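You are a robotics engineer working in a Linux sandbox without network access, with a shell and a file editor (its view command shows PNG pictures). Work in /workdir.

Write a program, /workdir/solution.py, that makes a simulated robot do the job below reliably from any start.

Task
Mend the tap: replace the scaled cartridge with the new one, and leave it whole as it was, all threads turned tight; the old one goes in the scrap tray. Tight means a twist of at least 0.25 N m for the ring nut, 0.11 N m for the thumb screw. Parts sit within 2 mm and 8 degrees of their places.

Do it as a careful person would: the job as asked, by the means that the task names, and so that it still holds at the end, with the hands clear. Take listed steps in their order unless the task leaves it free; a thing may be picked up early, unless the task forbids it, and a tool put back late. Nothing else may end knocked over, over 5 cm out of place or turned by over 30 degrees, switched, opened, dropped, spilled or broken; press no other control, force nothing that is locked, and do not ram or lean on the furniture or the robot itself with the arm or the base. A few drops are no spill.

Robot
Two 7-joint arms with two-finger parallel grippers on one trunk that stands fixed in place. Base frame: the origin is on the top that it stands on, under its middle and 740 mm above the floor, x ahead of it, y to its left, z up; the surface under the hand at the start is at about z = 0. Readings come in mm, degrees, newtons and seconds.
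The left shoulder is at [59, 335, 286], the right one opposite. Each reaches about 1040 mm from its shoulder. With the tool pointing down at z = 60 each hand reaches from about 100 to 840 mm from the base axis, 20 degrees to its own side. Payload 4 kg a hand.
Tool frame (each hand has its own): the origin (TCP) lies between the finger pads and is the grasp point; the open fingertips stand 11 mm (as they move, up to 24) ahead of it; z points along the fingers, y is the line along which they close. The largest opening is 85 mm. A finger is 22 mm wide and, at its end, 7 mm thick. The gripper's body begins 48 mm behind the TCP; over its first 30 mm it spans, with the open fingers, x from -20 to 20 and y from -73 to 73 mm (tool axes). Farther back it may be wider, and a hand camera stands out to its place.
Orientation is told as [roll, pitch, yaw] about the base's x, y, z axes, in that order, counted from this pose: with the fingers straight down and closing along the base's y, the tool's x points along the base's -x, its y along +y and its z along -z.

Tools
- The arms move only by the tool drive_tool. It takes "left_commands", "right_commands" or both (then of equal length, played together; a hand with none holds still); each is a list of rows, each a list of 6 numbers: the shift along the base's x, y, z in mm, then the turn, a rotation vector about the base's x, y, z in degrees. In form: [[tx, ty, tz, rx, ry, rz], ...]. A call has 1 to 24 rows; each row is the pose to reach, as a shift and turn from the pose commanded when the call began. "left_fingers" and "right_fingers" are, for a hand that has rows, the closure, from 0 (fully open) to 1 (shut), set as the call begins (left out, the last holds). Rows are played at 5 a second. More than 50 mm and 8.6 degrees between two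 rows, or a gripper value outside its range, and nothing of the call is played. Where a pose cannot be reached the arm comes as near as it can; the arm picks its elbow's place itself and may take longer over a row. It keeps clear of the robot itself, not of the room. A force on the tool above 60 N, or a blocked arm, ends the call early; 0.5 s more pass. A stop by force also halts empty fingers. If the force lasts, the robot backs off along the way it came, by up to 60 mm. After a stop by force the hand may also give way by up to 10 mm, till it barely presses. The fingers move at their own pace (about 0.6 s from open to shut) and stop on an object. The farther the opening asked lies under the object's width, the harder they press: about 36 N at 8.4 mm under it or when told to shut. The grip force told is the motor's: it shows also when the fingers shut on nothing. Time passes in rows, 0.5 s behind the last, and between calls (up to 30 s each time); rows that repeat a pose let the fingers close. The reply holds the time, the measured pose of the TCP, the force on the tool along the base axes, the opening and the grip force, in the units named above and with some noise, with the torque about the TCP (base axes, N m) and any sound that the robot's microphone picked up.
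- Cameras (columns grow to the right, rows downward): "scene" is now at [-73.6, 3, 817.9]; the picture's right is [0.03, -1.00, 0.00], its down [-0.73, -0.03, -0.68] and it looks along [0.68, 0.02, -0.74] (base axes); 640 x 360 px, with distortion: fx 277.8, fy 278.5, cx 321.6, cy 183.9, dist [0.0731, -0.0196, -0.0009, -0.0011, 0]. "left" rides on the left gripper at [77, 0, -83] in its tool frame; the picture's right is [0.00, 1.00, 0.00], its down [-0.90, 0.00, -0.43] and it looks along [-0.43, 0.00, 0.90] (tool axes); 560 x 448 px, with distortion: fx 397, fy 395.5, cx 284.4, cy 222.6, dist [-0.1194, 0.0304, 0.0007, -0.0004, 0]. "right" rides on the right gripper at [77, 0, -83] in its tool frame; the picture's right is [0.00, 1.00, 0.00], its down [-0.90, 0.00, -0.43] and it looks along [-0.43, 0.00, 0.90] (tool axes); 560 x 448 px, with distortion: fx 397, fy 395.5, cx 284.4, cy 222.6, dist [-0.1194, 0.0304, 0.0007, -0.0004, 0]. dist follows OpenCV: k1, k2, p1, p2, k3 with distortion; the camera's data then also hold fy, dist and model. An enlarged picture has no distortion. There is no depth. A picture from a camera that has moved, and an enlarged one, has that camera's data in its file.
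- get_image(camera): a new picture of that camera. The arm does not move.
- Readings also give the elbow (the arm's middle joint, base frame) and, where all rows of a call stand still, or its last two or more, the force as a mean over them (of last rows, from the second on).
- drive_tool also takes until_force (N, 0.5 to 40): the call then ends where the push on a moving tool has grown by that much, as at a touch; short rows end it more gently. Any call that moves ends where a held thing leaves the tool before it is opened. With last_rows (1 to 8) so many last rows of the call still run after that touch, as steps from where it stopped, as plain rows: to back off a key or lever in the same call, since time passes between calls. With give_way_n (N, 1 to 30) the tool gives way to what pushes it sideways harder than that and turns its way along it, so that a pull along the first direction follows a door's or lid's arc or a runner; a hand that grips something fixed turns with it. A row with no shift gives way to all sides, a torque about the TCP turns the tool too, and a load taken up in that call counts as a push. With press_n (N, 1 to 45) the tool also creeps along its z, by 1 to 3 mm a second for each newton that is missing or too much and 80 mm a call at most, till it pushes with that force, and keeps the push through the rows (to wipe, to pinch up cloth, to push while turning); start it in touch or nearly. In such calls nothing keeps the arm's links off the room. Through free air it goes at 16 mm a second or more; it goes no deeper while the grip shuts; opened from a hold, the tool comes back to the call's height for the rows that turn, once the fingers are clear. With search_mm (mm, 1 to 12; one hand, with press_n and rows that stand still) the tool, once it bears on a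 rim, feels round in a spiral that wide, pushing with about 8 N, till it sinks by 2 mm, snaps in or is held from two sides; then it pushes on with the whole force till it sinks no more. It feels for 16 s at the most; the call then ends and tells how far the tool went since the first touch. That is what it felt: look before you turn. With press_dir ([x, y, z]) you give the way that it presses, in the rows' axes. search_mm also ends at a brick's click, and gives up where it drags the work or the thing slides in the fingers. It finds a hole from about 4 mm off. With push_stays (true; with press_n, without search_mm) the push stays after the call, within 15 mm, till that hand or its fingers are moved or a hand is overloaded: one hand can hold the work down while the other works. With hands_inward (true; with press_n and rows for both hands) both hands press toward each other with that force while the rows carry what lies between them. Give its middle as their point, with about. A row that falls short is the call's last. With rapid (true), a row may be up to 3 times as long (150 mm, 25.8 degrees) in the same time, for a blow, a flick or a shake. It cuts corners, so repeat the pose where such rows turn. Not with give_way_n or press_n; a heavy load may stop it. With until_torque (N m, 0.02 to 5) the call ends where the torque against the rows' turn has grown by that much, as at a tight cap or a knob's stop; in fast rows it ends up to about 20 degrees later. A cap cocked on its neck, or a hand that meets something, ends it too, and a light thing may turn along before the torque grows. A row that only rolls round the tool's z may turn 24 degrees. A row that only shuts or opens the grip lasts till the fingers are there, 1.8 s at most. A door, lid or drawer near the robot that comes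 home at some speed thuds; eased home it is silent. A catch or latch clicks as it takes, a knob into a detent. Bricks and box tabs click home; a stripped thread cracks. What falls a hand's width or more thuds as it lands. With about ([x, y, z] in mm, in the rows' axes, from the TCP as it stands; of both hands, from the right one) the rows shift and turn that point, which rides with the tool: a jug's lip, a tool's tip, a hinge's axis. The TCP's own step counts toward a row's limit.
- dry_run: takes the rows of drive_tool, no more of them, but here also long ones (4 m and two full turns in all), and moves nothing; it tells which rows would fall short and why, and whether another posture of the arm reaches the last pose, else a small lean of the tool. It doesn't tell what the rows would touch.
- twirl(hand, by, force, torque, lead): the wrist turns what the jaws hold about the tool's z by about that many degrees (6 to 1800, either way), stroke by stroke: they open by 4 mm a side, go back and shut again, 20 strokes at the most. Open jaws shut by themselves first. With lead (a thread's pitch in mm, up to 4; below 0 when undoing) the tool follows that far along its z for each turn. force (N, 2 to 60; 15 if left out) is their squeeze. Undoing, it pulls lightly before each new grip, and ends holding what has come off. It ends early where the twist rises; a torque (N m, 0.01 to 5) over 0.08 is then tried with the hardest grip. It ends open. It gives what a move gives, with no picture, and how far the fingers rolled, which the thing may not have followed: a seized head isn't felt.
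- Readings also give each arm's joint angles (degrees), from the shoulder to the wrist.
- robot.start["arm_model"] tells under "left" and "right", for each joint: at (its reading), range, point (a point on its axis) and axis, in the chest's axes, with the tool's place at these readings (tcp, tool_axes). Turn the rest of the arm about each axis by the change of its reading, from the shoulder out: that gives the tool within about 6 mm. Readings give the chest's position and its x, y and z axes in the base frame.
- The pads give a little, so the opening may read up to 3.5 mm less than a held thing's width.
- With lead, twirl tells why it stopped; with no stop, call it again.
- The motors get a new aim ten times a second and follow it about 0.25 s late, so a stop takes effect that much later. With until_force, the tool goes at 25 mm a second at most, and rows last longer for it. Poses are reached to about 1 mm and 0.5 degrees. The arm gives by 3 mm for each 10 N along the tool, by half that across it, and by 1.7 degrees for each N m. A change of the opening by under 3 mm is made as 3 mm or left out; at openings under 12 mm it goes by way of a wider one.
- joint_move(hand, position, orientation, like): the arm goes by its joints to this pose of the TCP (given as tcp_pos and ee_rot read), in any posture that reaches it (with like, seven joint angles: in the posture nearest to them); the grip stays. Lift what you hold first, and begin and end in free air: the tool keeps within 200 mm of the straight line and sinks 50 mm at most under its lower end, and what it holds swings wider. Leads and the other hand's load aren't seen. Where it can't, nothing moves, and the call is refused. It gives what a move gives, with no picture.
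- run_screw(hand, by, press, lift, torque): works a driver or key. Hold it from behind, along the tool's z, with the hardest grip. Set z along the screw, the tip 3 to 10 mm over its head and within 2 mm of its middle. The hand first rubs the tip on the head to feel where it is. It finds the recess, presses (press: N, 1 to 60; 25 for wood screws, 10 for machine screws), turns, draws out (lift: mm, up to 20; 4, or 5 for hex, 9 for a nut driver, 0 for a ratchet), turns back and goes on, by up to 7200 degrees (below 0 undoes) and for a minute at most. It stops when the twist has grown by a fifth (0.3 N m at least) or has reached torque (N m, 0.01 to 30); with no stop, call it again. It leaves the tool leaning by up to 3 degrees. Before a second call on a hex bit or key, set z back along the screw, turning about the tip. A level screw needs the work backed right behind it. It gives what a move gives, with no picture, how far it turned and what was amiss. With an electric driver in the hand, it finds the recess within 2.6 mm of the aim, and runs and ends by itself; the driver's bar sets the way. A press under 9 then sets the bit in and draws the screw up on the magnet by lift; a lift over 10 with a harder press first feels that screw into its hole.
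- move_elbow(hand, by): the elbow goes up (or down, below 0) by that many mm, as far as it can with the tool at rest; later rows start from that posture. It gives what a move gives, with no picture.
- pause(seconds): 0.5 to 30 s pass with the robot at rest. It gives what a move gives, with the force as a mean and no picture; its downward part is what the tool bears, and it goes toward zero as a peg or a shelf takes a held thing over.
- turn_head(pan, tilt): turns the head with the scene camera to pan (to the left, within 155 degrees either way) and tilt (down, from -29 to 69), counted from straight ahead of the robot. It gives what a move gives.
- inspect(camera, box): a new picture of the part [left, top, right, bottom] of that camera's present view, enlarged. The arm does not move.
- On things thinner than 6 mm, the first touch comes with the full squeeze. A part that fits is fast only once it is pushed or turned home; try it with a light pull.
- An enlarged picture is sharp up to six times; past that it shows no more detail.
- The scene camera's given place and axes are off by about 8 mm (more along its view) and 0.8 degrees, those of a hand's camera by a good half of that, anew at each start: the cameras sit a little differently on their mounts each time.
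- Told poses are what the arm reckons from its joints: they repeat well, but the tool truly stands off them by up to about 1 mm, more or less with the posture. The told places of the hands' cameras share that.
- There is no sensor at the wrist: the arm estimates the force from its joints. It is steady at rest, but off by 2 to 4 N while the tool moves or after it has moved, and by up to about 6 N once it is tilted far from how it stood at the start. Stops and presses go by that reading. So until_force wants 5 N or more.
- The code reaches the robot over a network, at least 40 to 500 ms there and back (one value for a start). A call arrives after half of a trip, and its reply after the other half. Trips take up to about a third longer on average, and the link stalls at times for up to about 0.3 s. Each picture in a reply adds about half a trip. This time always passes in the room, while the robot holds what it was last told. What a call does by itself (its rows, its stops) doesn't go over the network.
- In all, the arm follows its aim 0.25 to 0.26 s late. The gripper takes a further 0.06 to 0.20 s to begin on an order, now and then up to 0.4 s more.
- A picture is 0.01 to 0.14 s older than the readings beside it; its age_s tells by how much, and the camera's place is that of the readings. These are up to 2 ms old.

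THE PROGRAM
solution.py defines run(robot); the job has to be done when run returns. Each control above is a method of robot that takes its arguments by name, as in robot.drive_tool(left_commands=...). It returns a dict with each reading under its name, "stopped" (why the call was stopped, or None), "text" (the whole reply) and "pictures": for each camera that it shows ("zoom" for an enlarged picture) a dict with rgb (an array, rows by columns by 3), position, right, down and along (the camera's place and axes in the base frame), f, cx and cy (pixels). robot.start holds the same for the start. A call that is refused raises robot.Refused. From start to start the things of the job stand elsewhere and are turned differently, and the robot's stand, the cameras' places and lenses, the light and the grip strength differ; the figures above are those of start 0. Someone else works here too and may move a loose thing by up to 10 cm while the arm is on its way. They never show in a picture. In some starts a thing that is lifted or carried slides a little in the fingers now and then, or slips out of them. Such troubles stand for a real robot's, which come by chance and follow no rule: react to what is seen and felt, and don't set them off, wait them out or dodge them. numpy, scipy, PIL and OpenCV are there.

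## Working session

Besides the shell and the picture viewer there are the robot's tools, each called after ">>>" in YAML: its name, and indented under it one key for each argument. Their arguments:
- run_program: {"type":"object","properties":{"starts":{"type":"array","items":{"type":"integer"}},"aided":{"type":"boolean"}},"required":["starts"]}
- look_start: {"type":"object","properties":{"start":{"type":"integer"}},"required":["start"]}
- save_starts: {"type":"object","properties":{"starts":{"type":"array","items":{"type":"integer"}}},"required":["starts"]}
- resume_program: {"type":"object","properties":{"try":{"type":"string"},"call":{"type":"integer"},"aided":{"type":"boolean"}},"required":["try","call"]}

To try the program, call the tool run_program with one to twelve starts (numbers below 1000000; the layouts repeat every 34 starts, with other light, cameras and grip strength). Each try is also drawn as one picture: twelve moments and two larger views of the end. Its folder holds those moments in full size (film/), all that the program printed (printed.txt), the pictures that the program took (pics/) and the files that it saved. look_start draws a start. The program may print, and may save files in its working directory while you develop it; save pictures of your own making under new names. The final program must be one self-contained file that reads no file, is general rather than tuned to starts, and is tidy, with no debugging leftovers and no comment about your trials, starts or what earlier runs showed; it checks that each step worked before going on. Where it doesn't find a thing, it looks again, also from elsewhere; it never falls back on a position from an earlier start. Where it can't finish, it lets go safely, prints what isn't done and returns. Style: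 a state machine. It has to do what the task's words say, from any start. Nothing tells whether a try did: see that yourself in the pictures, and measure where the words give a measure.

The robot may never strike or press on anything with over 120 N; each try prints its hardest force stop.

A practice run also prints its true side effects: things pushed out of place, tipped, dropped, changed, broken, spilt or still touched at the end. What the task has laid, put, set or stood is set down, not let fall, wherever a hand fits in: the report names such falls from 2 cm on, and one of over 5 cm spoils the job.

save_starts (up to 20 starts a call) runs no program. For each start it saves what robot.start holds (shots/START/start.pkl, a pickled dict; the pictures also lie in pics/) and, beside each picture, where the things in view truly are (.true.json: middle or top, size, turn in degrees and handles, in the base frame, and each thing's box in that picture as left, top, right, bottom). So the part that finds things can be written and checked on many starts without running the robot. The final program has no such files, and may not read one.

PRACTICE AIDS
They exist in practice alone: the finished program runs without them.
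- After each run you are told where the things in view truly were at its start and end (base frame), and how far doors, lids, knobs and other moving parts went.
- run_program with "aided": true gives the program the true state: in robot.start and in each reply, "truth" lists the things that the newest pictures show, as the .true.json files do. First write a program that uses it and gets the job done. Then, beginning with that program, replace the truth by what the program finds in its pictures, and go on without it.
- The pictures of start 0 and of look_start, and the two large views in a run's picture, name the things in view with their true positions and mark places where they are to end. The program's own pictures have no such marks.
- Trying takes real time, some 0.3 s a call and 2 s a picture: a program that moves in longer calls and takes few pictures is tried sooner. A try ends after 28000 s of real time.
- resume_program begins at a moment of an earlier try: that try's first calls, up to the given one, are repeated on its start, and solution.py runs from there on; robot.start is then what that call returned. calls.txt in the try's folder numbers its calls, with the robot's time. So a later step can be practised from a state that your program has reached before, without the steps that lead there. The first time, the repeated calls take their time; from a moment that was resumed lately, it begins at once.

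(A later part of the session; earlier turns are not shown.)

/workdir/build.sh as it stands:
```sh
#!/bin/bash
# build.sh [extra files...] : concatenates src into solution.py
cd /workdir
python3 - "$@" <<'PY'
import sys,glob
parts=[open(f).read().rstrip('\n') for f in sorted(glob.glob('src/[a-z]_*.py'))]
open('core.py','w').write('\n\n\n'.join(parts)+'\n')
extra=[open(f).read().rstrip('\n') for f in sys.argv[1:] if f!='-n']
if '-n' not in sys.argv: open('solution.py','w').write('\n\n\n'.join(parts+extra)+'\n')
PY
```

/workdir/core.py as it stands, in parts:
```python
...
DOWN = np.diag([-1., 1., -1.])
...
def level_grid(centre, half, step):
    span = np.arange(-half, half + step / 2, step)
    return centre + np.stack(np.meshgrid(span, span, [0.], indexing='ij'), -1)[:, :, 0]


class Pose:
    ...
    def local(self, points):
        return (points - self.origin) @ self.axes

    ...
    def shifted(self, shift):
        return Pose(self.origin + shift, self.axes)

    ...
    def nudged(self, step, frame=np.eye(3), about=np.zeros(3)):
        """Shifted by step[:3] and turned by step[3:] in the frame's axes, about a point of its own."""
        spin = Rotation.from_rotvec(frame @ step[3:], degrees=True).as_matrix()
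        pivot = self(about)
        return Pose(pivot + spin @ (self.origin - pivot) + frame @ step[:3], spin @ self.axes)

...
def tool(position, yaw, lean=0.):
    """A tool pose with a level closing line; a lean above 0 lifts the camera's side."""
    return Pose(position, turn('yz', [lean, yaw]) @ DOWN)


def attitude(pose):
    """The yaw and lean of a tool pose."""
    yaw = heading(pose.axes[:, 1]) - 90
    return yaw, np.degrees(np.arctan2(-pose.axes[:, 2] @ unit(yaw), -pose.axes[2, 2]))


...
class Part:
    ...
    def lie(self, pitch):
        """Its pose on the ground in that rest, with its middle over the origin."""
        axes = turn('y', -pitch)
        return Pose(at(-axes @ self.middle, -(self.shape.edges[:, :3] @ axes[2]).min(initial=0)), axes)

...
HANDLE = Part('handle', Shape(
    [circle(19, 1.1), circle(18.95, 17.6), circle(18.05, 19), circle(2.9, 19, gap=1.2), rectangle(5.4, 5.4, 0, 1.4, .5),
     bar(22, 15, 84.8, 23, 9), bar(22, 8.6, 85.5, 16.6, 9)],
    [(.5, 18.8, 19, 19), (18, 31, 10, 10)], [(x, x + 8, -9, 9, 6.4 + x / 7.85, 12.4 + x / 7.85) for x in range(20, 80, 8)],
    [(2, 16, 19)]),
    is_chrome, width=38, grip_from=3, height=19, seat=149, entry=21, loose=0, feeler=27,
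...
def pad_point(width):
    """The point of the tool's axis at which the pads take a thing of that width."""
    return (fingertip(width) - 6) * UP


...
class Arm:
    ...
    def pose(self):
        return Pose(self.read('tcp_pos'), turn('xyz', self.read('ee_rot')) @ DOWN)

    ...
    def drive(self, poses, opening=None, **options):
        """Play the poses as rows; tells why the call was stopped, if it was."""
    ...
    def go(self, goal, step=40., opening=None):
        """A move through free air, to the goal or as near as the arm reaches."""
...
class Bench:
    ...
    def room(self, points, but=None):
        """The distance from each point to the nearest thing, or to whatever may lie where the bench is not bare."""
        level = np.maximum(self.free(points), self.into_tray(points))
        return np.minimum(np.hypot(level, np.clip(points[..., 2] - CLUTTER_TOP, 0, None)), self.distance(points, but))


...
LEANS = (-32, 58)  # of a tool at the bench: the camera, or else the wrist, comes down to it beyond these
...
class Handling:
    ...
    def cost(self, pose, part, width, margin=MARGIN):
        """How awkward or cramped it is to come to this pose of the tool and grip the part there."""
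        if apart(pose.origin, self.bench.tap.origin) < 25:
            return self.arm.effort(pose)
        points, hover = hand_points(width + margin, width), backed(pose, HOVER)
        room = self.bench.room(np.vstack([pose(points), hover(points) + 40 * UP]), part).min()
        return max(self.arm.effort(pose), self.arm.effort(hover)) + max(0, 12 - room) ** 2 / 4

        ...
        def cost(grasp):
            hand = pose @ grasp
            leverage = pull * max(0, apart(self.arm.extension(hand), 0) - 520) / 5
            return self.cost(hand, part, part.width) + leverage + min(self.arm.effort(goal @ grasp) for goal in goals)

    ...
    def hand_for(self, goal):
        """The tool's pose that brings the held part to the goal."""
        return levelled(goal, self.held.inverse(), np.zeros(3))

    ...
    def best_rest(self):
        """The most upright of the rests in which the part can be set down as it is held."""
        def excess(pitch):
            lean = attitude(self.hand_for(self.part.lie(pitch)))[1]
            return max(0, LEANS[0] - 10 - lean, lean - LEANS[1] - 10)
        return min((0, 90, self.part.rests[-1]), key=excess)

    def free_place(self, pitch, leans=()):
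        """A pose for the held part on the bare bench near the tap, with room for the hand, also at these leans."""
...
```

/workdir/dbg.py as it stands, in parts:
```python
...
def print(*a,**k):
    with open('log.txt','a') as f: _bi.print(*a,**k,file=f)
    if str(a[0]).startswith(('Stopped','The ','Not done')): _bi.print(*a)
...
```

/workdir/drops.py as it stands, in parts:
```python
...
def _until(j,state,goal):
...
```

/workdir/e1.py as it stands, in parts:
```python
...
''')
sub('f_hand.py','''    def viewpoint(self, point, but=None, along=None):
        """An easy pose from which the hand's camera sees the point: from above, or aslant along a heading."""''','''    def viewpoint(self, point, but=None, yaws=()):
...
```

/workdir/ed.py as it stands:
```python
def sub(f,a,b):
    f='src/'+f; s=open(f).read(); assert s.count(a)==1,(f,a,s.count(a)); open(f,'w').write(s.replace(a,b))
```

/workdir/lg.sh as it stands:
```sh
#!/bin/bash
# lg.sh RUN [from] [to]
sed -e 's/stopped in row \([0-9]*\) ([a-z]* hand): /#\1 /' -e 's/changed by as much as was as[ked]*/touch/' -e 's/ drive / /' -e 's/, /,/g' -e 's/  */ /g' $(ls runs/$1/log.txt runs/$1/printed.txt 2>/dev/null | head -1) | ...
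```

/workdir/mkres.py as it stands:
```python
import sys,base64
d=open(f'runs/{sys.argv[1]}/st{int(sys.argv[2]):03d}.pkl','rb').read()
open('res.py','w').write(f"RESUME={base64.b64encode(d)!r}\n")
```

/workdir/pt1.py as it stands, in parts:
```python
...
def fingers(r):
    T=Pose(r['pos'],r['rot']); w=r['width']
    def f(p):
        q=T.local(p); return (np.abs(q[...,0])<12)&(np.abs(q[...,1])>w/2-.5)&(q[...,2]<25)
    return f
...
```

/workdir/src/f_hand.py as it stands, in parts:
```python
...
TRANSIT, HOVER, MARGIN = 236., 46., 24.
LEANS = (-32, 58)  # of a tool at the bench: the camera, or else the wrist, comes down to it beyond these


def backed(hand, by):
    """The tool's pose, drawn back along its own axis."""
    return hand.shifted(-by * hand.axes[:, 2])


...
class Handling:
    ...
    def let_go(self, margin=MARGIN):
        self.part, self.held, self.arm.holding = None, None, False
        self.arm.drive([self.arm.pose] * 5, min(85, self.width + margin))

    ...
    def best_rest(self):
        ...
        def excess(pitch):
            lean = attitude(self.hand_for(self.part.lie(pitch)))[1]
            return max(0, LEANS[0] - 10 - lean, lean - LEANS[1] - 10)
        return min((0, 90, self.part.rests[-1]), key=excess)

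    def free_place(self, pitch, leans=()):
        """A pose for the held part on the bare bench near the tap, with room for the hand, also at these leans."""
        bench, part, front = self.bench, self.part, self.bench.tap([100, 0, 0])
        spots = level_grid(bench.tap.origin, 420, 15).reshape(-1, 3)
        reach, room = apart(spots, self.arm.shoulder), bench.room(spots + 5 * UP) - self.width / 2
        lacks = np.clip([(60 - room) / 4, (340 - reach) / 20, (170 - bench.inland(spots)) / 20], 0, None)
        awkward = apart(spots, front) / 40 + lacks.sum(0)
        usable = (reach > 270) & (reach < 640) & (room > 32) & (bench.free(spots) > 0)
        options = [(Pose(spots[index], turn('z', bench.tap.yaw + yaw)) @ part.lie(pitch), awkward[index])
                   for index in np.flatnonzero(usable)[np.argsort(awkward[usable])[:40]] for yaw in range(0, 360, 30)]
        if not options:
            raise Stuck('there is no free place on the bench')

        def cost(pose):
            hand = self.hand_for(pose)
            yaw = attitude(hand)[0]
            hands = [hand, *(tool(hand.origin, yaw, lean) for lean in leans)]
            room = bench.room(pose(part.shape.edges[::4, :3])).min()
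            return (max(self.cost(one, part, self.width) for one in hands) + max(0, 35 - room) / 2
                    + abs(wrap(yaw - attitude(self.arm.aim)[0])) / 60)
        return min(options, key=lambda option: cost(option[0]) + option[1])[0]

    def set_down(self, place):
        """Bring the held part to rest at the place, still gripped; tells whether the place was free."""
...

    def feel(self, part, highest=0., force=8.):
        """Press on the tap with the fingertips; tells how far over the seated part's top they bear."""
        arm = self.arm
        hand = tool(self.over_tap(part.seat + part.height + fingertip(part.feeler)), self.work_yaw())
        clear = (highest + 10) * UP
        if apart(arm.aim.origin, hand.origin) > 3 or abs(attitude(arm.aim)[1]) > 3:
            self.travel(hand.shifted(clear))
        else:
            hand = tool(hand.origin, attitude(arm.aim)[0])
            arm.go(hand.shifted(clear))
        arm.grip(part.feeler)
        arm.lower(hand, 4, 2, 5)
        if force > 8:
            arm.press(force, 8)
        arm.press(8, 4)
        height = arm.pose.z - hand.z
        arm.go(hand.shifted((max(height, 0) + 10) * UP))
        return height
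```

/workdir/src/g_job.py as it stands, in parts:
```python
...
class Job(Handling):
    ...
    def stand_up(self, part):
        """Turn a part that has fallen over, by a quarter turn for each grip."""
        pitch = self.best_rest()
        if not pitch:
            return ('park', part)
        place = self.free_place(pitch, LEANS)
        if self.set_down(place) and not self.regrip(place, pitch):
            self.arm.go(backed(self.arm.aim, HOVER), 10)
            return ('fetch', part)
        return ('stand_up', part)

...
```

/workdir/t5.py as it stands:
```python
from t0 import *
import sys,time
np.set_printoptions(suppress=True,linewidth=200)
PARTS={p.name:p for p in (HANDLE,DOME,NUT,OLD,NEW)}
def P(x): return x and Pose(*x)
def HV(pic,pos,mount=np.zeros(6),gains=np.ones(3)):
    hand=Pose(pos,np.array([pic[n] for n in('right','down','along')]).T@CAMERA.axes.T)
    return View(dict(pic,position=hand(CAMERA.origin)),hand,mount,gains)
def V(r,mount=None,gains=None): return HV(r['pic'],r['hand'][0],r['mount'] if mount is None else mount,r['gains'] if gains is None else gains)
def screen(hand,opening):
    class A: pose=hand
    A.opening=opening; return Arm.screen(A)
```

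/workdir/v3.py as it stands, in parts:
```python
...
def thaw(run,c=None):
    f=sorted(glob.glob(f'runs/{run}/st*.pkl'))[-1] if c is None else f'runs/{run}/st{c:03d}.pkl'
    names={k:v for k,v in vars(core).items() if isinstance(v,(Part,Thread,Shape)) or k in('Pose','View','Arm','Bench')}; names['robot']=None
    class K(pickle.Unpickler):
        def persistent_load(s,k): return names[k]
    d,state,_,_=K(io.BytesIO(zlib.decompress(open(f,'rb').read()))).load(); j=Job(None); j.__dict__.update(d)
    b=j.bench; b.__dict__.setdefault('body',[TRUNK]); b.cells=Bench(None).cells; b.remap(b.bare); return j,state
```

>>> resume_program:
  try: "046_start60"
  call: 71
  aided: true

```text
start 60: the program ran to its end; ended at 379 s after 89 calls; force stops 0; side effects: none; picture: runs/050_start60/film.png
truly, at the start (base frame, mm): new cartridge middle [274.0, -213.0, 36.0], turned 90.0 degrees; mixer handle middle [347.0, -250.0, 162.0], turned -90.0 degrees; dome cover middle [380.0, -250.0, 131.0], turned -90.0 degrees; thumb screw middle [380.0, -250.0, 169.0], turned -90.0 degrees; scrap top [350.0, -540.0, 4.0], turned -90.0 degrees; scrap tray middle [350.0, -540.0, 15.0], turned -90.0 degrees; cartridge holder middle [350.0, -35.0, 9.0], turned -90.0 degrees
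truly, at the end (base frame, mm): new cartridge middle [274.0, -213.0, 36.0], turned 90.0 degrees; mixer handle middle [261.0, -38.0, 9.0], turned -151.0 degrees; dome cover middle [380.0, -250.0, 131.0], turned -90.0 degrees; thumb screw middle [476.0, -112.0, 10.0], turned 28.0 degrees; scaled cartridge middle [380.0, -250.0, 129.0], turned -90.0 degrees; scrap top [350.0, -541.0, 4.0], turned -90.0 degrees; cartridge holder middle [350.0, -35.0, 9.0], turned -90.0 degrees; tap leaflet middle [626.0, -157.0, 133.0], turned -80.0 degrees
Stopped: the arm did not get through (stopped in row 2 (right hand): the arm was blocked (hand on something outside); the commanded pose is now the measured one).
Not done: park the handle; take off the dome cover; park the dome cover; unscrew the ring nut; take off the ring nut; park the ring nut; take off the scaled cartridge; scrap the scaled cartridge; fetch the new cartridge; put on the new cartridge; push home the new cartridge; fetch the ring nut; put on the ring nut; tighten the ring nut; fetch the dome cover; put on the dome cover; push home the dome cover; fetch the handle; put on the handle; tighten the thumb screw; check
detours: ['fetch the handle>stand_up', 'stand up the handle>stand_up', 'stand up the handle>stand_up', 'stand up the handle>fetch', 'fetch the handle>stand_up']
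```

```bash
cd /workdir; ./lg.sh 050_start60 | grep -v "identify.*None\|strays\|locate" | head -70
```

```text
== fetch the handle c71 t183 j[30.0,16.0,-20.0,128.0,8.0,38.0,-56.0]
 identify [326.0,-112.0,-0.0] [325.4,-112.2,-0.2] y9.5 t0.0 [0.71,0.69] true [359.0,-108.0,9.0] y-84.0 t176
 identify [325.0,-112.0,-0.0] [324.3,-111.7,18.8] y6.4 t175.7 [0.7,0.75] true [359.0,-108.0,9.0] y-84.0 t176
 sight [323.9,-111.6,19.1] y6.1 t177.4 [0.81] true [359.0,-108.0,9.0] y-84.0 t176
 sight [323.2,-112.0,19.0] y6.6 t176.9 [0.68] true [359.0,-108.0,9.0] y-84.0 t176
 close True 20.0 32.1 [-174.1,-1.5] ([-49.75,0.61,6.52],[-0.7,4.2,-0.0])
== stand up the handle c85 t217 j[27.0,33.0,-10.0,115.0,8.0,35.0,-37.0]
 held [-49.21,0.15,5.89] [-0.2,3.9,-0.0] => [424.7,-400.7,60.4] y-120.3 t176.1 [0.8,0.75] true [407.0,-431.0,51.0] y150.0 t175
 [234] p[400.1,-441.9,42.2] r[-0.1,0.2,59.5] F[0.0,-0.1,-0.9] w20.0 #3 touch 
 [235] p[400.6,-442.1,42.1] r[-0.1,0.3,59.5] F[-0.9,-0.1,-0.4] w20.0 #3 touch 
== stand up the handle c94 t235 j[-9.0,33.0,13.0,123.0,-16.0,25.0,-86.0]
 held [-55.3,0.05,21.01] [-0.4,18.8,0.1] => [241.5,10.1,44.5] y-59.6 t161.3 [0.21,0.61] true [262.0,-25.0,48.0] y-150.0 t159
 [252] p[273.6,-46.3,26.1] r[0.0,-14.7,119.6] F[-1.2,-0.4,-0.2] w20.0 #11 touch 
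 sight None [0.02] true [264.0,-30.0,9.0] y-151.0 t176
 close True 20.0 32.8 [-240.2,-32.0] ([-45.3,0.04,37.49],[-0.1,36.0,-0.0])
== stand up the handle c106 t261 j[-5.0,52.0,-43.0,128.0,4.0,11.0,-90.0]
 held [-42.15,-0.11,35.11] [-0.4,32.9,0.2] => [249.2,10.7,62.4] y130.5 t92.9 [0.45,0.58] true [243.0,22.0,98.0] y30.0 t90
 [288] p[252.9,6.2,71.5] r[0.2,57.1,-60.2] F[-0.3,-1.4,-0.5] w20.0 #12 touch 
 sight None [0.05] true [213.0,77.0,9.0] y30.0 t176
 close False 42.4 0.1 [-60.3,-32.0] False
== fetch the handle c125 t302 j[105.0,50.0,43.0,87.0,-7.0,74.0,55.0]
 identify [228.0,47.0,-0.0] [229.1,47.1,-0.2] y114.7 t0.0 [0.77,0.73] true [213.0,77.0,9.0] y30.0 t176
 identify [229.0,47.0,-0.0] [230.1,46.7,20.8] y119.4 t175.3 [0.54,0.72] true [213.0,77.0,9.0] y30.0 t176
 sight [229.9,46.8,19.8] y119.4 t175.9 [0.67] true [213.0,77.0,9.0] y30.0 t176
 sight [229.7,46.8,19.9] y119.6 t175.9 [0.68] true [213.0,77.0,9.0] y30.0 t176
 close True 20.0 32.9 [-240.7,-15.2] ([44.73,-0.25,-3.96],[179.7,11.2,0.0])
== stand up the handle c142 t344 j[69.0,33.0,13.0,117.0,-43.0,31.0,-82.0]
 held [43.07,0.29,-2.21] [179.7,13.5,-0.1] => [246.2,-11.7,58.2] y-60.3 t178.0 [0.65,0.73] true [262.0,-40.0,50.0] y-151.0 t176
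 [365] p[265.4,-45.9,27.0] r[-0.1,-17.3,-60.6] F[0.1,-0.3,1.5] w20.0 #13 touch 
 [371] p[273.9,-58.6,35.6] r[3.2,52.7,-56.5] F[-2.2,-0.4,-0.3] w24.4 #15 the arm was blocked (hand on 
 sight [244.5,-7.9,20.4] y-59.9 t176.4 [0.72] true [261.0,-38.0,9.0] y-151.0 t176
 [372] p[272.3,-56.0,41.3] r[4.6,54.3,-54.8] F[-1.7,-1.3,0.6] w24.4 #2 the arm was blocked (hand on 
Stopped: the arm did not get through (#2 the arm was blocked (hand on something outside); the commanded pose is now the measured one).
Not done: park the handle; take off the dome cover; park the dome cover; unscrew the ring nut; take off the ring nut; park the ring nut; take off the scaled cartridge; scrap the scaled cartr
END {'new cartridge': '[274.0,-213.0,36.0] y90.0 t0','mixer handle': '[261.0,-38.0,9.0] y-151.0 t176','dome cover': '[380.0,-250.0,131.0] y-90.0 t0','thumb screw': '[476.0,-112.0,10.0] y28.0
```

View /workdir/runs/050_start60/film.png

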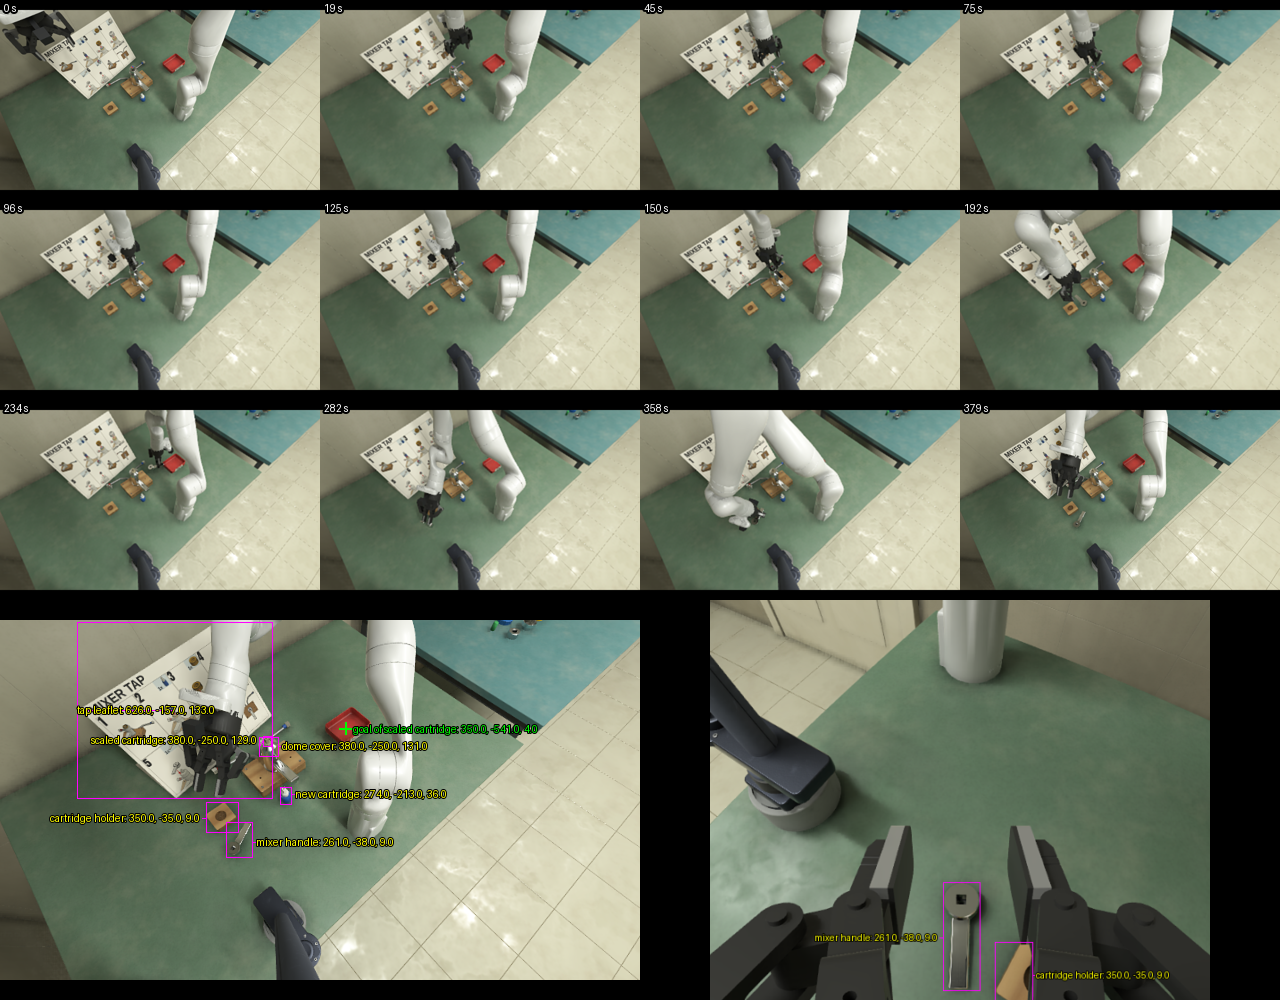

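```bash
cd /workdir && for f in $(grep -l "stand up the handle" runs/*/log.txt); do echo "#### $f"; ./lg.sh $(basename $(dirname $f)) | grep -A7 "== stand up the handle" | grep "held\|sight\|close\|==" | cut -c1-150 | head -24; done | head -120; cat drops.py
```

```text
#### runs/037_start33/log.txt
== stand up the handle c320 t695 j[57.0,36.0,-14.0,109.0,16.0,35.0,-28.0]
 held [49.33,-0.14,10.49] [-179.3,-7.8,0.0] => [453.9,-8.9,54.3] y-89.6 t171.7 [0.35,0.71] true [455.0,-45.0,48.0] y-179.0 t169
 sight [455.1,-9.3,20.0] y-89.6 t177.1 [0.75] true [455.0,-44.0,9.0] y-180.0 t176
 close True 19.8 35.9 [-89.9,58.8] ([31.21,-0.1,56.18],[179.9,-61.7,-0.0])
== stand up the handle c333 t719 j[-38.0,82.0,-58.0,113.0,5.0,14.0,100.0]
 held [31.19,0.23,56.25] [-178.7,-61.9,0.8] => [455.2,-30.6,59.0] y138.9 t89.6 [0.74,0.77] true [455.6,-76.5,93.0] y-179.0 t89
 sight None [0.1] true [458.0,-106.0,9.0] y-177.0 t176
 close False 42.2 0.0 [-89.8,58.0] False
== fetch the handle c348 t750 j[-37.0,62.0,-49.0,115.0,-38.0,26.0,132.0]
== stand up the handle c366 t787 j[29.0,37.0,5.0,105.0,-7.0,38.0,72.0]
 held [48.66,-0.13,5.88] [179.4,-2.7,-0.1] => [455.1,-8.9,60.9] y-89.6 t176.6 [0.8,0.8] true [455.0,-44.0,51.0] y180.0 t174
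 sight [456.8,-9.9,20.4] y-89.5 t176.7 [0.71] true [456.0,-44.0,9.0] y179.0 t176
 close True 19.8 36.3 [-89.5,58.4] ([31.56,0.08,55.9],[-179.9,-61.6,0.0])
== stand up the handle c378 t808 j[-37.0,80.0,-55.0,112.0,-8.0,15.0,111.0]
 held [32.17,0.7,54.82] [-179.5,-62.9,0.0] => [455.8,-29.1,59.2] y116.4 t88.9 [0.75,0.81] true [456.0,-76.5,92.0] y-180.0 t89
 sight [456.1,-31.5,19.7] y-152.2 t91.1 [0.64] true [454.0,-44.0,52.0] y-180.0 t90
 close True 19.8 35.7 [-90.2,59.1] ([-32.75,1.68,56.26],[2.0,-32.0,-180.0])
== stand up the handle c391 t835 j[-36.0,71.0,-56.0,115.0,-26.0,16.0,122.0]
== park the handle c391 t835 j[-36.0,71.0,-56.0,115.0,-26.0,16.0,122.0]
 held [-12.93,3.8,56.33] [5.2,-57.9,-178.6] => [457.0,-23.5,28.5] y92.7 t26.0 [0.46,0.52] true [452.8,-40.5,51.0] y178.0 t1
 sight None [0.19] true [419.2,-87.5,13.0] y177.0 t0
#### runs/046_start60/log.txt
== stand up the handle c85 t214 j[27.0,32.0,-10.0,115.0,8.0,34.0,-37.0]
== stand up the handle c89 t222 j[-1.0,11.0,21.0,108.0,-5.0,61.0,-97.0]
== stand up the handle c91 t228 j[42.0,12.0,-14.0,107.0,3.0,61.0,-118.0]
 held [-48.28,-0.09,5.18] [0.2,3.8,0.0] => [484.9,-474.0,59.7] y-90.7 t176.1 [0.78,0.77] true [485.0,-509.0,50.0] y179.0 t175
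 sight [485.7,-474.0,20.1] y-90.4 t176.0 [0.74] true [486.0,-509.0,9.0] y180.0 t176
 close True 20.0 33.2 [89.9,-32.1] ([-45.97,-0.14,37.22],[0.2,36.1,0.0])
== stand up the handle c102 t251 j[-42.0,56.0,-2.0,82.0,-24.0,66.0,-35.0]
 held [-45.66,-0.24,37.36] [0.4,36.6,-0.2] => [469.2,-465.9,58.5] y101.2 t89.3 [0.63,0.62] true [469.0,-479.0,94.0] y180.0 t90
 sight [470.4,-465.7,19.3] y0.1 t90.0 [0.58] true [472.0,-478.0,52.0] y180.0 t90
 close True 20.0 32.8 [89.3,-32.0] ([12.74,0.88,66.24],[178.9,57.9,180.0])
== stand up the handle c114 t276 j[-58.0,53.0,-34.0,89.0,-1.0,61.0,-59.0]
== park the handle c114 t276 j[-58.0,53.0,-34.0,89.0,-1.0,61.0,-59.0]
== park the handle c125 t295 j[-48.0,52.0,-8.0,58.0,-28.0,104.0,133.0]
== park the handle c127 t299 j[-86.0,17.0,6.0,139.0,-49.0,74.0,160.0]
== park the handle c134 t311 j[19.0,43.0,-15.0,86.0,-18.0,102.0,150.0]
#### runs/050_start60/log.txt
== stand up the handle c85 t217 j[27.0,33.0,-10.0,115.0,8.0,35.0,-37.0]
 held [-49.21,0.15,5.89] [-0.2,3.9,-0.0] => [424.7,-400.7,60.4] y-120.3 t176.1 [0.8,0.75] true [407.0,-431.0,51.0] y150.0 t175
== stand up the handle c94 t235 j[-9.0,33.0,13.0,123.0,-16.0,25.0,-86.0]
 held [-55.3,0.05,21.01] [-0.4,18.8,0.1] => [241.5,10.1,44.5] y-59.6 t161.3 [0.21,0.61] true [262.0,-25.0,48.0] y-150.0 t159
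 sight None [0.02] true [264.0,-30.0,9.0] y-151.0 t176
 close True 20.0 32.8 [-240.2,-32.0] ([-45.3,0.04,37.49],[-0.1,36.0,-0.0])
== stand up the handle c106 t261 j[-5.0,52.0,-43.0,128.0,4.0,11.0,-90.0]
 held [-42.15,-0.11,35.11] [-0.4,32.9,0.2] => [249.2,10.7,62.4] y130.5 t92.9 [0.45,0.58] true [243.0,22.0,98.0] y30.0 t90
 sight None [0.05] true [213.0,77.0,9.0] y30.0 t176
 close False 42.4 0.1 [-60.3,-32.0] False
== fetch the handle c125 t302 j[105.0,50.0,43.0,87.0,-7.0,74.0,55.0]
== stand up the handle c142 t344 j[69.0,33.0,13.0,117.0,-43.0,31.0,-82.0]
 held [43.07,0.29,-2.21] [179.7,13.5,-0.1] => [246.2,-11.7,58.2] y-60.3 t178.0 [0.65,0.73] true [262.0,-40.0,50.0] y-151.0 t176
 sight [244.5,-7.9,20.4] y-59.9 t176.4 [0.72] true [261.0,-38.0,9.0] y-151.0 t176
import os as _os
_rng=np.random.default_rng(int.from_bytes(_os.urandom(4),'little'))
def _drop(j,spot,z):
    arm=j.arm; part=j.part
    j.travel(arm.eased(Pose(at(spot,TRANSIT),tool(spot,arm.easy_yaw(spot)+_rng.uniform(-60,60),attitude(arm.aim)[1]).axes)))
    y,l=attitude(arm.aim)
    arm.go(tool(at(arm.aim.origin,z),y,l+_rng.uniform(*TILT)))
    print('    INJECT',part.name,_p(arm.pose@j.held))
    way=unit(_rng.uniform(0,360))*_rng.uniform(0,12)
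    arm.holding=False; arm.drive([arm.aim.shifted(way*k) for k in range(1,6)],85); arm.holding=True
def _until(j,state,goal):
    n=Counter()
    while True:
        n[state]+=1
        if n[state]>TRIES: raise Stuck('tries '+label(state))
        print(f"== {label(state)} c{_D.calls} t{j.arm.reply['clock']:.0f}"); _D.state=label(state)
        try: d=getattr(j,state[0])(*state[1:])
        except Dropped: d=('recover',j.part)
        if not d and state==goal: return sum(n.values())
        state=d or goal
TILT=(10,45)
def drop_tests(j,parts,near=0.):
    res=[]; dead=set()
    for part in parts:
        if part in dead: continue
        try:
            _until(j,('fetch',part),('fetch',part))
            if _rng.random()<near: spot,z=j.bench.tap([_rng.uniform(-10,40),_rng.choice([-1,1])*_rng.uniform(20,60),0]),TRANSIT
            else: spot,z=j.free_place(0).origin+unit(_rng.uniform(0,360))*_rng.uniform(0,30),_rng.uniform(130,TRANSIT)
            _drop(j,spot,z); t0=j.arm.reply['clock']
            n=_until(j,('recover',part),('fetch',part)); res.append(f"{part.name[:6]} ok {n} {j.arm.reply['clock']-t0:.0f}s")
            _until(j,('park',part),('park',part))
        except (Stuck,j.robot.Refused) as e:
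            res.append(f'{part.name[:6]} FAIL c{_D.calls} {e}'); dead.add(part); print('FAIL',e); j.withdraw()
    _bi.print(res)
```

```bash
cd /workdir; cat v3.py | head -40; ls runs/050_start60/st*
```

```text
from t5 import *
import zlib,io,core
def thaw(run,c=None):
    f=sorted(glob.glob(f'runs/{run}/st*.pkl'))[-1] if c is None else f'runs/{run}/st{c:03d}.pkl'
    names={k:v for k,v in vars(core).items() if isinstance(v,(Part,Thread,Shape)) or k in('Pose','View','Arm','Bench')}; names['robot']=None
    class K(pickle.Unpickler):
        def persistent_load(s,k): return names[k]
    d,state,_,_=K(io.BytesIO(zlib.decompress(open(f,'rb').read()))).load(); j=Job(None); j.__dict__.update(d)
    b=j.bench; b.__dict__.setdefault('body',[TRUNK]); b.cells=Bench(None).cells; b.remap(b.bare); return j,state
runs/050_start60/st071.pkl
runs/050_start60/st085.pkl
runs/050_start60/st094.pkl
runs/050_start60/st106.pkl
runs/050_start60/st125.pkl
runs/050_start60/st142.pkl
```

```bash
cd /workdir && ./build.sh -n && cat > x1.py <<'E'
from v3 import *
import time
def load(run,c):
    j,st=thaw(run,c); a=j.arm
    rpy=Rotation.from_matrix(a.aim.axes@DOWN).as_euler('xyz',degrees=True)
    a.reply={f'{a.side}_tcp_pos':a.aim.origin,f'{a.side}_ee_rot':rpy,f'{a.side}_grip_width':20}
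    return j
if __name__=='__main__':
  for c in (85,94,106,142):
    j=load('050_start60',c); t=time.process_time()
    pitch=j.best_rest(); p=j.free_place(pitch,LEANS); h=j.hand_for(p); y=attitude(h)[0]
    print(c,pitch,p.origin.round(),round(y),[round(j.cost(o,j.part,j.width),1) for o in (h,*(tool(h.origin,y,l) for l in LEANS))],j.bench.room(p(j.part.shape.edges[::4,:3])).min().round(),round(time.process_time()-t,1))
E
python3 x1.py
```

```text
85 176 [ 425. -400.   20.] 59 [np.float64(1.7), np.float64(4.3), np.float64(8.9)] 4.0 2.0
94 176 [245.   5.  20.] -240 [np.float64(2.1), np.float64(27.1), np.float64(57.7)] 25.0 1.9
106 90 [250.  11.  19.] -60 [np.float64(7.1), np.float64(36.8), np.float64(7.6)] 58.0 2.0
142 176 [245. -10.  20.] -60 [np.float64(2.0), np.float64(62.9), np.float64(98.0)] 30.0 2.1
```

```bash
cd /workdir && cp -r src src_050 && cat > x2.py <<'E'
from ed import sub
sub('f_hand.py', "spots = level_grid(bench.tap.origin, 420, 15).reshape(-1, 3)", "spots = level_grid(bench.tap.origin, 420, step).reshape(-1, 3)")
sub('f_hand.py', "def free_place(self, pitch, leans=()):", "def free_place(self, pitch, leans=(), step=15.):")
sub('f_hand.py', "            return (max(self.cost(one, part, self.width) for one in hands) + max(0, 35 - room) / 2\n", "            return (max(self.cost(one, part, self.width) for one in hands) + max(0, 35 - room) ** 2 / 20\n")
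sub('f_hand.py', '''    def feel(self, part, highest=0., force=8.):''', '''    def lay_over(self):
        """The handle does not stand on its hub's flank; so pivot it from there onto its foot, between the shut fingers."""
        arm, held = self.arm, self.held
        pads, rim = held.local(pad_point(self.width)), np.array([-HANDLE.width / 2, 0, 0])
        self.held = held.nudged(np.r_[np.zeros(4), 90, 0], held.axes, pads)
        place, self.held = self.free_place(0, step=42), held
        poses = [place.nudged(np.r_[np.zeros(4), -pitch, 0], place.axes, rim) for pitch in (90, 90, 90, *range(90, 9, -4))]
        if self.set_down(poses[0]):
            arm.drive([arm.aim.shifted(pose(pads) - poses[0](pads)) for pose in poses], press_n=10, press_dir=[0, 0, -1])
            self.let_go()
            self.bench.parts[HANDLE] = place
            arm.go(backed(arm.aim, HOVER), 10)

    def feel(self, part, highest=0., force=8.):''')
sub('g_job.py', '''        place = self.free_place(pitch, LEANS)
''', '''        if (part, pitch) == (HANDLE, 90):
            self.lay_over()
            return ('stand_up' if self.part else 'fetch', part)
        place = self.free_place(pitch, LEANS, 42)
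''')
E
python3 x2.py && ./build.sh -n && sed -i 's/j.free_place(pitch,LEANS)/j.free_place(pitch,LEANS,42)/' x1.py && python3 x1.py
cat > exp.py <<'E'
WATCH=()
def EXPERIMENT(j):
    try: _until(j,('stand_up',HANDLE),('fetch',HANDLE)); _until(j,('park',HANDLE),('park',HANDLE))
    except Stuck as e: print('Stopped',e)
E
python3 mkres.py 050_start60 106 && ./build.sh dbg.py res.py drops.py exp.py
```

```text
85 176 [ 506. -544.   20.] -241 [np.float64(0.2), np.float64(3.3), np.float64(6.4)] 71.0 2.0
94 176 [ 506. -502.   20.] 90 [np.float64(0.7), np.float64(3.6), np.float64(7.4)] 66.0 2.0
106 90 [ 501. -494.   19.] -240 [np.float64(6.3), np.float64(3.3), np.float64(6.8)] 66.0 2.1
142 176 [ 506. -587.   20.] 90 [np.float64(2.0), np.float64(3.6), np.float64(7.4)] 77.0 2.0
```

>>> resume_program:
  try: "050_start60"
  call: 106
  aided: true

```text
start 60: the program ran to its end; ended at 656 s after 163 calls; force stops 0; side effects: none; picture: runs/051_start60/film.png
truly, at the start (base frame, mm): new cartridge middle [274.0, -213.0, 36.0], turned 90.0 degrees; mixer handle middle [347.0, -250.0, 162.0], turned -90.0 degrees; dome cover middle [380.0, -250.0, 131.0], turned -90.0 degrees; thumb screw middle [380.0, -250.0, 169.0], turned -90.0 degrees; scrap top [350.0, -540.0, 4.0], turned -90.0 degrees; scrap tray middle [350.0, -540.0, 15.0], turned -90.0 degrees; cartridge holder middle [350.0, -35.0, 9.0], turned -90.0 degrees
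truly, at the end (base frame, mm): new cartridge middle [274.0, -213.0, 36.0], turned 90.0 degrees; mixer handle middle [228.0, -115.0, 13.0], turned -90.0 degrees; dome cover middle [380.0, -250.0, 131.0], turned -90.0 degrees; thumb screw middle [476.0, -112.0, 10.0], turned 28.0 degrees; scaled cartridge middle [380.0, -250.0, 129.0], turned -90.0 degrees; cartridge holder middle [350.0, -35.0, 9.0], turned -90.0 degrees; tap leaflet middle [626.0, -157.0, 133.0], turned -80.0 degrees; scrap tray middle [350.0, -541.0, 15.0], turned -90.0 degrees
detours: []
```

```bash
cd /workdir && ./lg.sh 051_start60 | grep -v "identify.*None\|strays\|locate" | head -70
```

```text
== stand up the handle c106 t261
 held [-39.43,-0.08,32.75] [0.1,34.8,-0.1] => [505.8,-603.9,66.1] y-87.3 t91.3 [0.47,0.64] true [506.0,-618.0,98.0] y180.0 t90
 [279] p[506.3,-601.2,71.5] r[0.1,55.3,90.1] F[-0.8,-1.0,2.0] w20.0 #10 touch 
 [285] 10 p[506.5,-527.5,71.3] r[-0.5,56.6,89.5] F[-0.2,-2.7,18.3] w20.0 
== fetch the handle c117 t288
 identify [471.0,-610.0,-0.0] [485.4,-594.1,19.3] y-134.3 t176.8 [0.67,0.69] true [461.0,-618.0,9.0] y134.0 t176
 identify [485.0,-595.0,-0.0] [485.0,-594.5,19.8] y-136.2 t175.7 [0.58,0.7] true [461.0,-618.0,9.0] y134.0 t176
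 sight [485.7,-594.0,19.9] y-135.7 t177.2 [0.71] true [461.0,-618.0,9.0] y134.0 t176
 sight [485.7,-594.3,19.8] y-136.3 t178.5 [0.68] true [461.0,-618.0,9.0] y134.0 t176
 close True 20.0 32.6 [-135.9,1.4] ([48.87,0.32,6.26],[-179.6,-2.8,-0.0])
== stand up the handle c135 t330
 held [48.8,-0.01,7.22] [179.8,-3.4,-0.2] => [505.7,-502.0,58.8] y-89.2 t175.4 [0.7,0.69] true [506.0,-536.0,51.0] y-179.0 t174
 [346] p[505.9,-550.9,26.1] r[0.1,-0.4,-90.2] F[-1.4,1.0,-0.4] w20.0 #13 touch 
 sight [506.0,-503.0,20.0] y-89.7 t177.1 [0.6] true [506.0,-537.0,9.0] y-180.0 t176
 close True 20.0 33.1 [-89.5,58.8] ([30.77,-0.24,55.54],[179.7,-61.8,0.0])
== stand up the handle c148 t356
 held [31.33,0.29,55.15] [-178.8,-62.6,1.0] => [254.2,-100.9,58.9] y90.7 t89.1 [0.72,0.72] true [254.0,-147.5,92.0] y180.0 t89
 [374] p[253.4,-103.8,82.8] r[-0.3,-27.4,-89.5] F[-0.8,-0.4,2.1] w20.0 #10 touch 
 [380] 10 p[255.2,-30.5,83.7] r[0.2,-28.1,-89.9] F[0.0,-2.8,19.4] w20.0 
== fetch the handle c160 t383
 identify [252.0,-90.0,-0.0] [253.9,-91.7,19.1] y-112.6 t178.1 [0.66,0.73] true [240.0,-122.0,9.0] y157.0 t176
 identify [254.0,-92.0,-0.0] [253.4,-90.7,19.7] y-113.7 t175.9 [0.58,0.69] true [240.0,-122.0,9.0] y157.0 t176
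 sight [253.9,-90.3,18.7] y-113.5 t177.4 [0.75] true [240.0,-122.0,9.0] y157.0 t176
 sight [254.1,-90.4,19.2] y-112.9 t177.5 [0.78] true [240.0,-122.0,9.0] y157.0 t176
 close True 20.0 32.4 [-113.4,2.1] ([48.85,-0.43,5.72],[179.5,-3.7,-0.0])
== stand up the handle c175 t416
 held [48.88,-0.02,6.08] [179.7,-3.6,-0.0] => [506.3,-501.5,59.4] y-90.1 t176.1 [0.69,0.69] true [506.0,-536.0,50.0] y180.0 t174
 [434] p[505.9,-550.6,26.6] r[0.0,-0.2,-90.3] F[-0.9,-0.2,-0.2] w20.0 #11 touch 
 sight [506.2,-502.6,20.0] y-89.9 t177.0 [0.62] true [506.0,-537.0,9.0] y180.0 t176
 close True 20.0 32.3 [-90.1,59.0] ([31.1,-0.06,56.19],[179.9,-61.8,0.0])
== stand up the handle c189 t444
 held [31.4,0.08,56.05] [-179.0,-62.6,1.0] => [253.0,-101.9,58.2] y83.6 t89.1 [0.73,0.74] true [253.0,-148.5,92.0] y180.0 t89
 [462] p[254.3,-103.9,83.4] r[-0.1,-27.3,-89.6] F[-0.5,0.3,2.1] w20.0 #10 touch 
 [467] 10 p[254.2,-25.5,79.7] r[0.1,-27.5,-89.7] F[-0.3,4.8,16.7] w20.0 
== fetch the handle c201 t471
 identify [276.0,-28.0,-0.0] [276.2,-27.5,-0.2] y106.6 t0.0 [0.77,0.64] true [275.8,-27.0,13.0] y-163.0 t0
 identify [276.0,-28.0,-0.0] [276.4,-27.7,-0.2] y105.9 t0.0 [0.61,0.5] true [275.8,-27.0,13.0] y-163.0 t0
 sight [276.0,-27.4,-0.2] y106.1 t0.0 [0.61] true [275.8,-27.0,13.0] y-163.0 t0
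 [506] p[276.8,-27.2,30.3] r[0.0,0.0,106.3] F[-1.1,1.0,1.6] w62.4 #11 touch 
 [508] p[276.3,-27.3,30.0] r[-0.4,0.0,106.2] F[-1.3,1.0,0.5] w62.4 #3 touch 
== fetch the handle c217 t510
 identify [276.0,-28.0,-0.0] [276.0,-27.8,-0.2] y107.9 t0.0 [0.74,0.7] true [275.8,-27.0,13.0] y-163.0 t0
 identify [276.0,-28.0,-0.0] [276.5,-27.9,-0.2] y105.9 t0.0 [0.62,0.55] true [275.8,-27.0,13.0] y-163.0 t0
 sight [276.3,-27.6,-0.2] y106.1 t0.0 [0.61] true [275.8,-27.0,13.0] y-163.0 t0
 [546] p[276.6,-27.2,30.1] r[-0.1,-0.1,105.9] F[-1.8,0.6,0.8] w62.4 #11 touch 
 [547] p[276.6,-27.1,29.8] r[-0.5,-0.2,105.9] F[-1.0,1.1,0.1] w62.4 #3 touch 
 [567] 5 p[221.8,61.3,37.8] r[0.3,0.0,-119.8] F[1.4,-0.2,4.9] w0.0 
== fetch the handle c241 t569
 identify [235.0,16.0,-0.0] [238.0,13.6,7.4] y108.6 t16.8 [0.5,0.46,0.52,0.56,0.59,0.66,0.7,0.41,0.48,0.61,0.61,0.45] true [235.4,16.1,8.0] y-162.0 t16
 identify [237.0,16.0,-0.0] [237.4,12.7,7.1] y106.5 t15.6 [0.47,0.43,0.54,0.67,0.58,0.4,0.41,0.47,0.53,0.47,0.38,0.3] true [235.4,16.1,8.0] y-162.0 t16
 sight [237.2,13.5,5.8] y106.5 t16.1 [0.71] true [235.4,16.1,8.0] y-162.0 t16
 sight [237.0,13.4,5.6] y106.5 t16.3 [0.77] true [235.4,16.1,8.0] y-162.0 t16
 close True 38.4 32.6 [-252.3,0.7] ([2.98,-0.0,28.22],[179.0,-15.5,-180.0])
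== park the handle c256 t636
 held [2.01,-0.42,29.22] [-179.7,-14.7,-178.5] => [258.2,-115.0,38.7] y-179.1 t1.7 [0.78,0.58] true [258.5,-114.8,52.0] y-88.0 t3
 [650] p[266.1,-115.6,29.4] r[-0.1,-14.7,-179.9] F[-0.2,-1.6,-1.5] w38.0 #10 touch 
 sight [261.0,-115.3,-0.2] y179.3 t0.0 [0.71] true [261.5,-115.0,13.0] y-90.0 t0
END {'new cartridge': '[274.0,-213.0,36.0] y90.0 t0','mixer handle': '[261.5,-115.0,13.0] y-90.0 t0','dome cover': '[380.0,-250.0,131.0] y-90.0 t0','thumb screw': '[476.0,-112.0,10.0] y28.0 
```

```bash
cd /workdir && cp src_050/f_hand.py src_050/g_job.py src/ && cat > x2.py <<'E'
from ed import sub
sub('f_hand.py', "spots = level_grid(bench.tap.origin, 420, 15).reshape(-1, 3)", "spots = level_grid(bench.tap.origin, 420, 42 if pitch else 15).reshape(-1, 3)")
sub('f_hand.py', "+ max(0, 35 - room) / 2\n", "+ max(0, 35 - room) ** 2 / 20\n")
sub('f_hand.py', "beyond these\n", "beyond these\nTIPPING = 62  # the handle does not stand on its hub's flank, but from this pitch it tips onto its foot\n")
sub('f_hand.py', '''            lean = attitude(self.hand_for(self.part.lie(pitch)))[1]
            return max(0, LEANS[0] - 10 - lean, lean - LEANS[1] - 10)
        return min((0, 90, self.part.rests[-1]), key=excess)''', '''            lean, spare = attitude(self.hand_for(self.part.lie(pitch)))[1], 30 if pitch == TIPPING else 10
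            return max(0, LEANS[0] - spare - lean, lean - LEANS[1] - spare)
        return min((0, TIPPING if self.part is HANDLE else 90, self.part.rests[-1]), key=excess)''')
sub('g_job.py', '''        if not pitch:
            return ('park', part)''', '''        if pitch <= TIPPING:
            return ('park', part)''')
E
python3 x2.py && ./build.sh -n && sed -i 's/j.free_place(pitch,LEANS,42)/j.free_place(pitch,LEANS if pitch>80 else ())/' x1.py && python3 x1.py
python3 mkres.py 050_start60 106 && ./build.sh dbg.py res.py drops.py exp.py
```

```text
85 176 [ 506. -544.   20.] -241 [np.float64(0.2), np.float64(3.3), np.float64(6.4)] 71.0 2.0
94 176 [ 506. -502.   20.] 90 [np.float64(0.7), np.float64(3.6), np.float64(7.4)] 66.0 2.0
106 62 [ 498. -544.   16.] -180 [np.float64(9.1), np.float64(3.3), np.float64(105.7)] 75.0 0.8
142 176 [ 506. -587.   20.] 90 [np.float64(2.0), np.float64(3.6), np.float64(7.4)] 77.0 2.0
```

>>> resume_program:
  try: "050_start60"
  call: 106
  aided: true

```text
start 60: the program ran to its end; ended at 391 s after 65 calls; force stops 0; side effects: none; picture: runs/052_start60/film.png
truly, at the start (base frame, mm): new cartridge middle [274.0, -213.0, 36.0], turned 90.0 degrees; mixer handle middle [347.0, -250.0, 162.0], turned -90.0 degrees; dome cover middle [380.0, -250.0, 131.0], turned -90.0 degrees; thumb screw middle [380.0, -250.0, 169.0], turned -90.0 degrees; scrap top [350.0, -540.0, 4.0], turned -90.0 degrees; scrap tray middle [350.0, -540.0, 15.0], turned -90.0 degrees; cartridge holder middle [350.0, -35.0, 9.0], turned -90.0 degrees
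truly, at the end (base frame, mm): new cartridge middle [274.0, -213.0, 36.0], turned 90.0 degrees; mixer handle middle [227.0, -115.0, 13.0], turned -90.0 degrees; dome cover middle [380.0, -250.0, 131.0], turned -90.0 degrees; thumb screw middle [476.0, -112.0, 10.0], turned 28.0 degrees; scaled cartridge middle [380.0, -250.0, 129.0], turned -90.0 degrees; scrap top [350.0, -541.0, 4.0], turned -90.0 degrees; cartridge holder middle [350.0, -35.0, 9.0], turned -90.0 degrees; tap leaflet middle [626.0, -157.0, 133.0], turned -80.0 degrees; scrap tray middle [350.0, -541.0, 15.0], turned -90.0 degrees
detours: []
```

```bash
cd /workdir && ./lg.sh 052_start60 | grep -v "identify.*None\|strays\|locate" | head -30; python3 mkres.py 051_start60 148 && ./build.sh dbg.py res.py drops.py exp.py
```

```text
== stand up the handle c106 t261
== park the handle c106 t261
 held [-42.79,0.04,36.5] [0.1,36.2,-0.2] => [497.1,-543.9,58.3] y-179.9 t61.7 [0.44,0.6] true [524.5,-544.0,96.0] y-90.0 t62
 [289] p[467.7,-544.2,61.4] r[0.2,82.2,-179.6] F[2.4,-0.8,-1.1] w20.0 #12 touch 
 sight None [0.11] true [501.5,-550.8,13.0] y-93.0 t0
 identify [502.0,-550.0,-0.0] [501.4,-550.9,-0.2] y177.5 t0.0 [0.72,0.54] true [501.5,-550.8,13.0] y-93.0 t0
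 identify [501.0,-551.0,-0.0] [500.9,-550.5,-0.2] y178.2 t0.0 [0.76,0.58] true [501.5,-550.8,13.0] y-93.0 t0
== fetch the handle c134 t319
 identify [501.0,-551.0,-0.0] [501.3,-550.5,-0.2] y177.6 t0.0 [0.72,0.54] true [501.5,-550.8,13.0] y-93.0 t0
 identify [501.0,-551.0,-0.0] [500.8,-550.5,-0.2] y178.3 t0.0 [0.76,0.58] true [501.5,-550.8,13.0] y-93.0 t0
 sight [501.0,-550.7,-0.2] y178.0 t0.0 [0.68] true [501.5,-550.8,13.0] y-93.0 t0
 sight [500.8,-550.7,-0.2] y177.3 t0.0 [0.64] true [501.5,-550.8,13.0] y-93.0 t0
 close True 38.0 32.5 [-181.8,0.1] ([0.02,0.0,25.8],[179.1,0.0,180.0])
== park the handle c151 t362
 UNTANGLE [112.0,45.0,126.0,104.0,144.0,-104.0,-165.0]
 held [-0.39,0.13,25.97] [178.9,-0.2,179.7] => [260.2,-116.0,38.8] y179.6 t0.0 [0.81,0.81] true [259.5,-115.6,52.0] y-91.0 t0
 [385] p[260.5,-115.2,25.8] r[0.0,0.0,-179.4] F[-1.0,-0.4,2.3] w38.0 #10 touch 
 sight [260.3,-115.1,-0.2] y179.6 t0.0 [0.6] true [260.5,-115.0,13.0] y-90.0 t0
END {'new cartridge': '[274.0,-213.0,36.0] y90.0 t0','mixer handle': '[260.5,-115.0,13.0] y-90.0 t0','dome cover': '[380.0,-250.0,131.0] y-90.0 t0','thumb screw': '[476.0,-112.0,10.0] y28.0 Traceback (most recent call last):
  File "/workdir/mkres.py", line 2, in <module>
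    d=open(f'runs/{sys.argv[1]}/st{int(sys.argv[2]):03d}.pkl','rb').read()
      ~~~~^^^^^^^^^^^^^^^^^^^^^^^^^^^^^^^^^^^^^^^^^^^^^^^^^^^^^^^^^
FileNotFoundError: [Errno 2] No such file or directory: 'runs/051_start60/st148.pkl'
```

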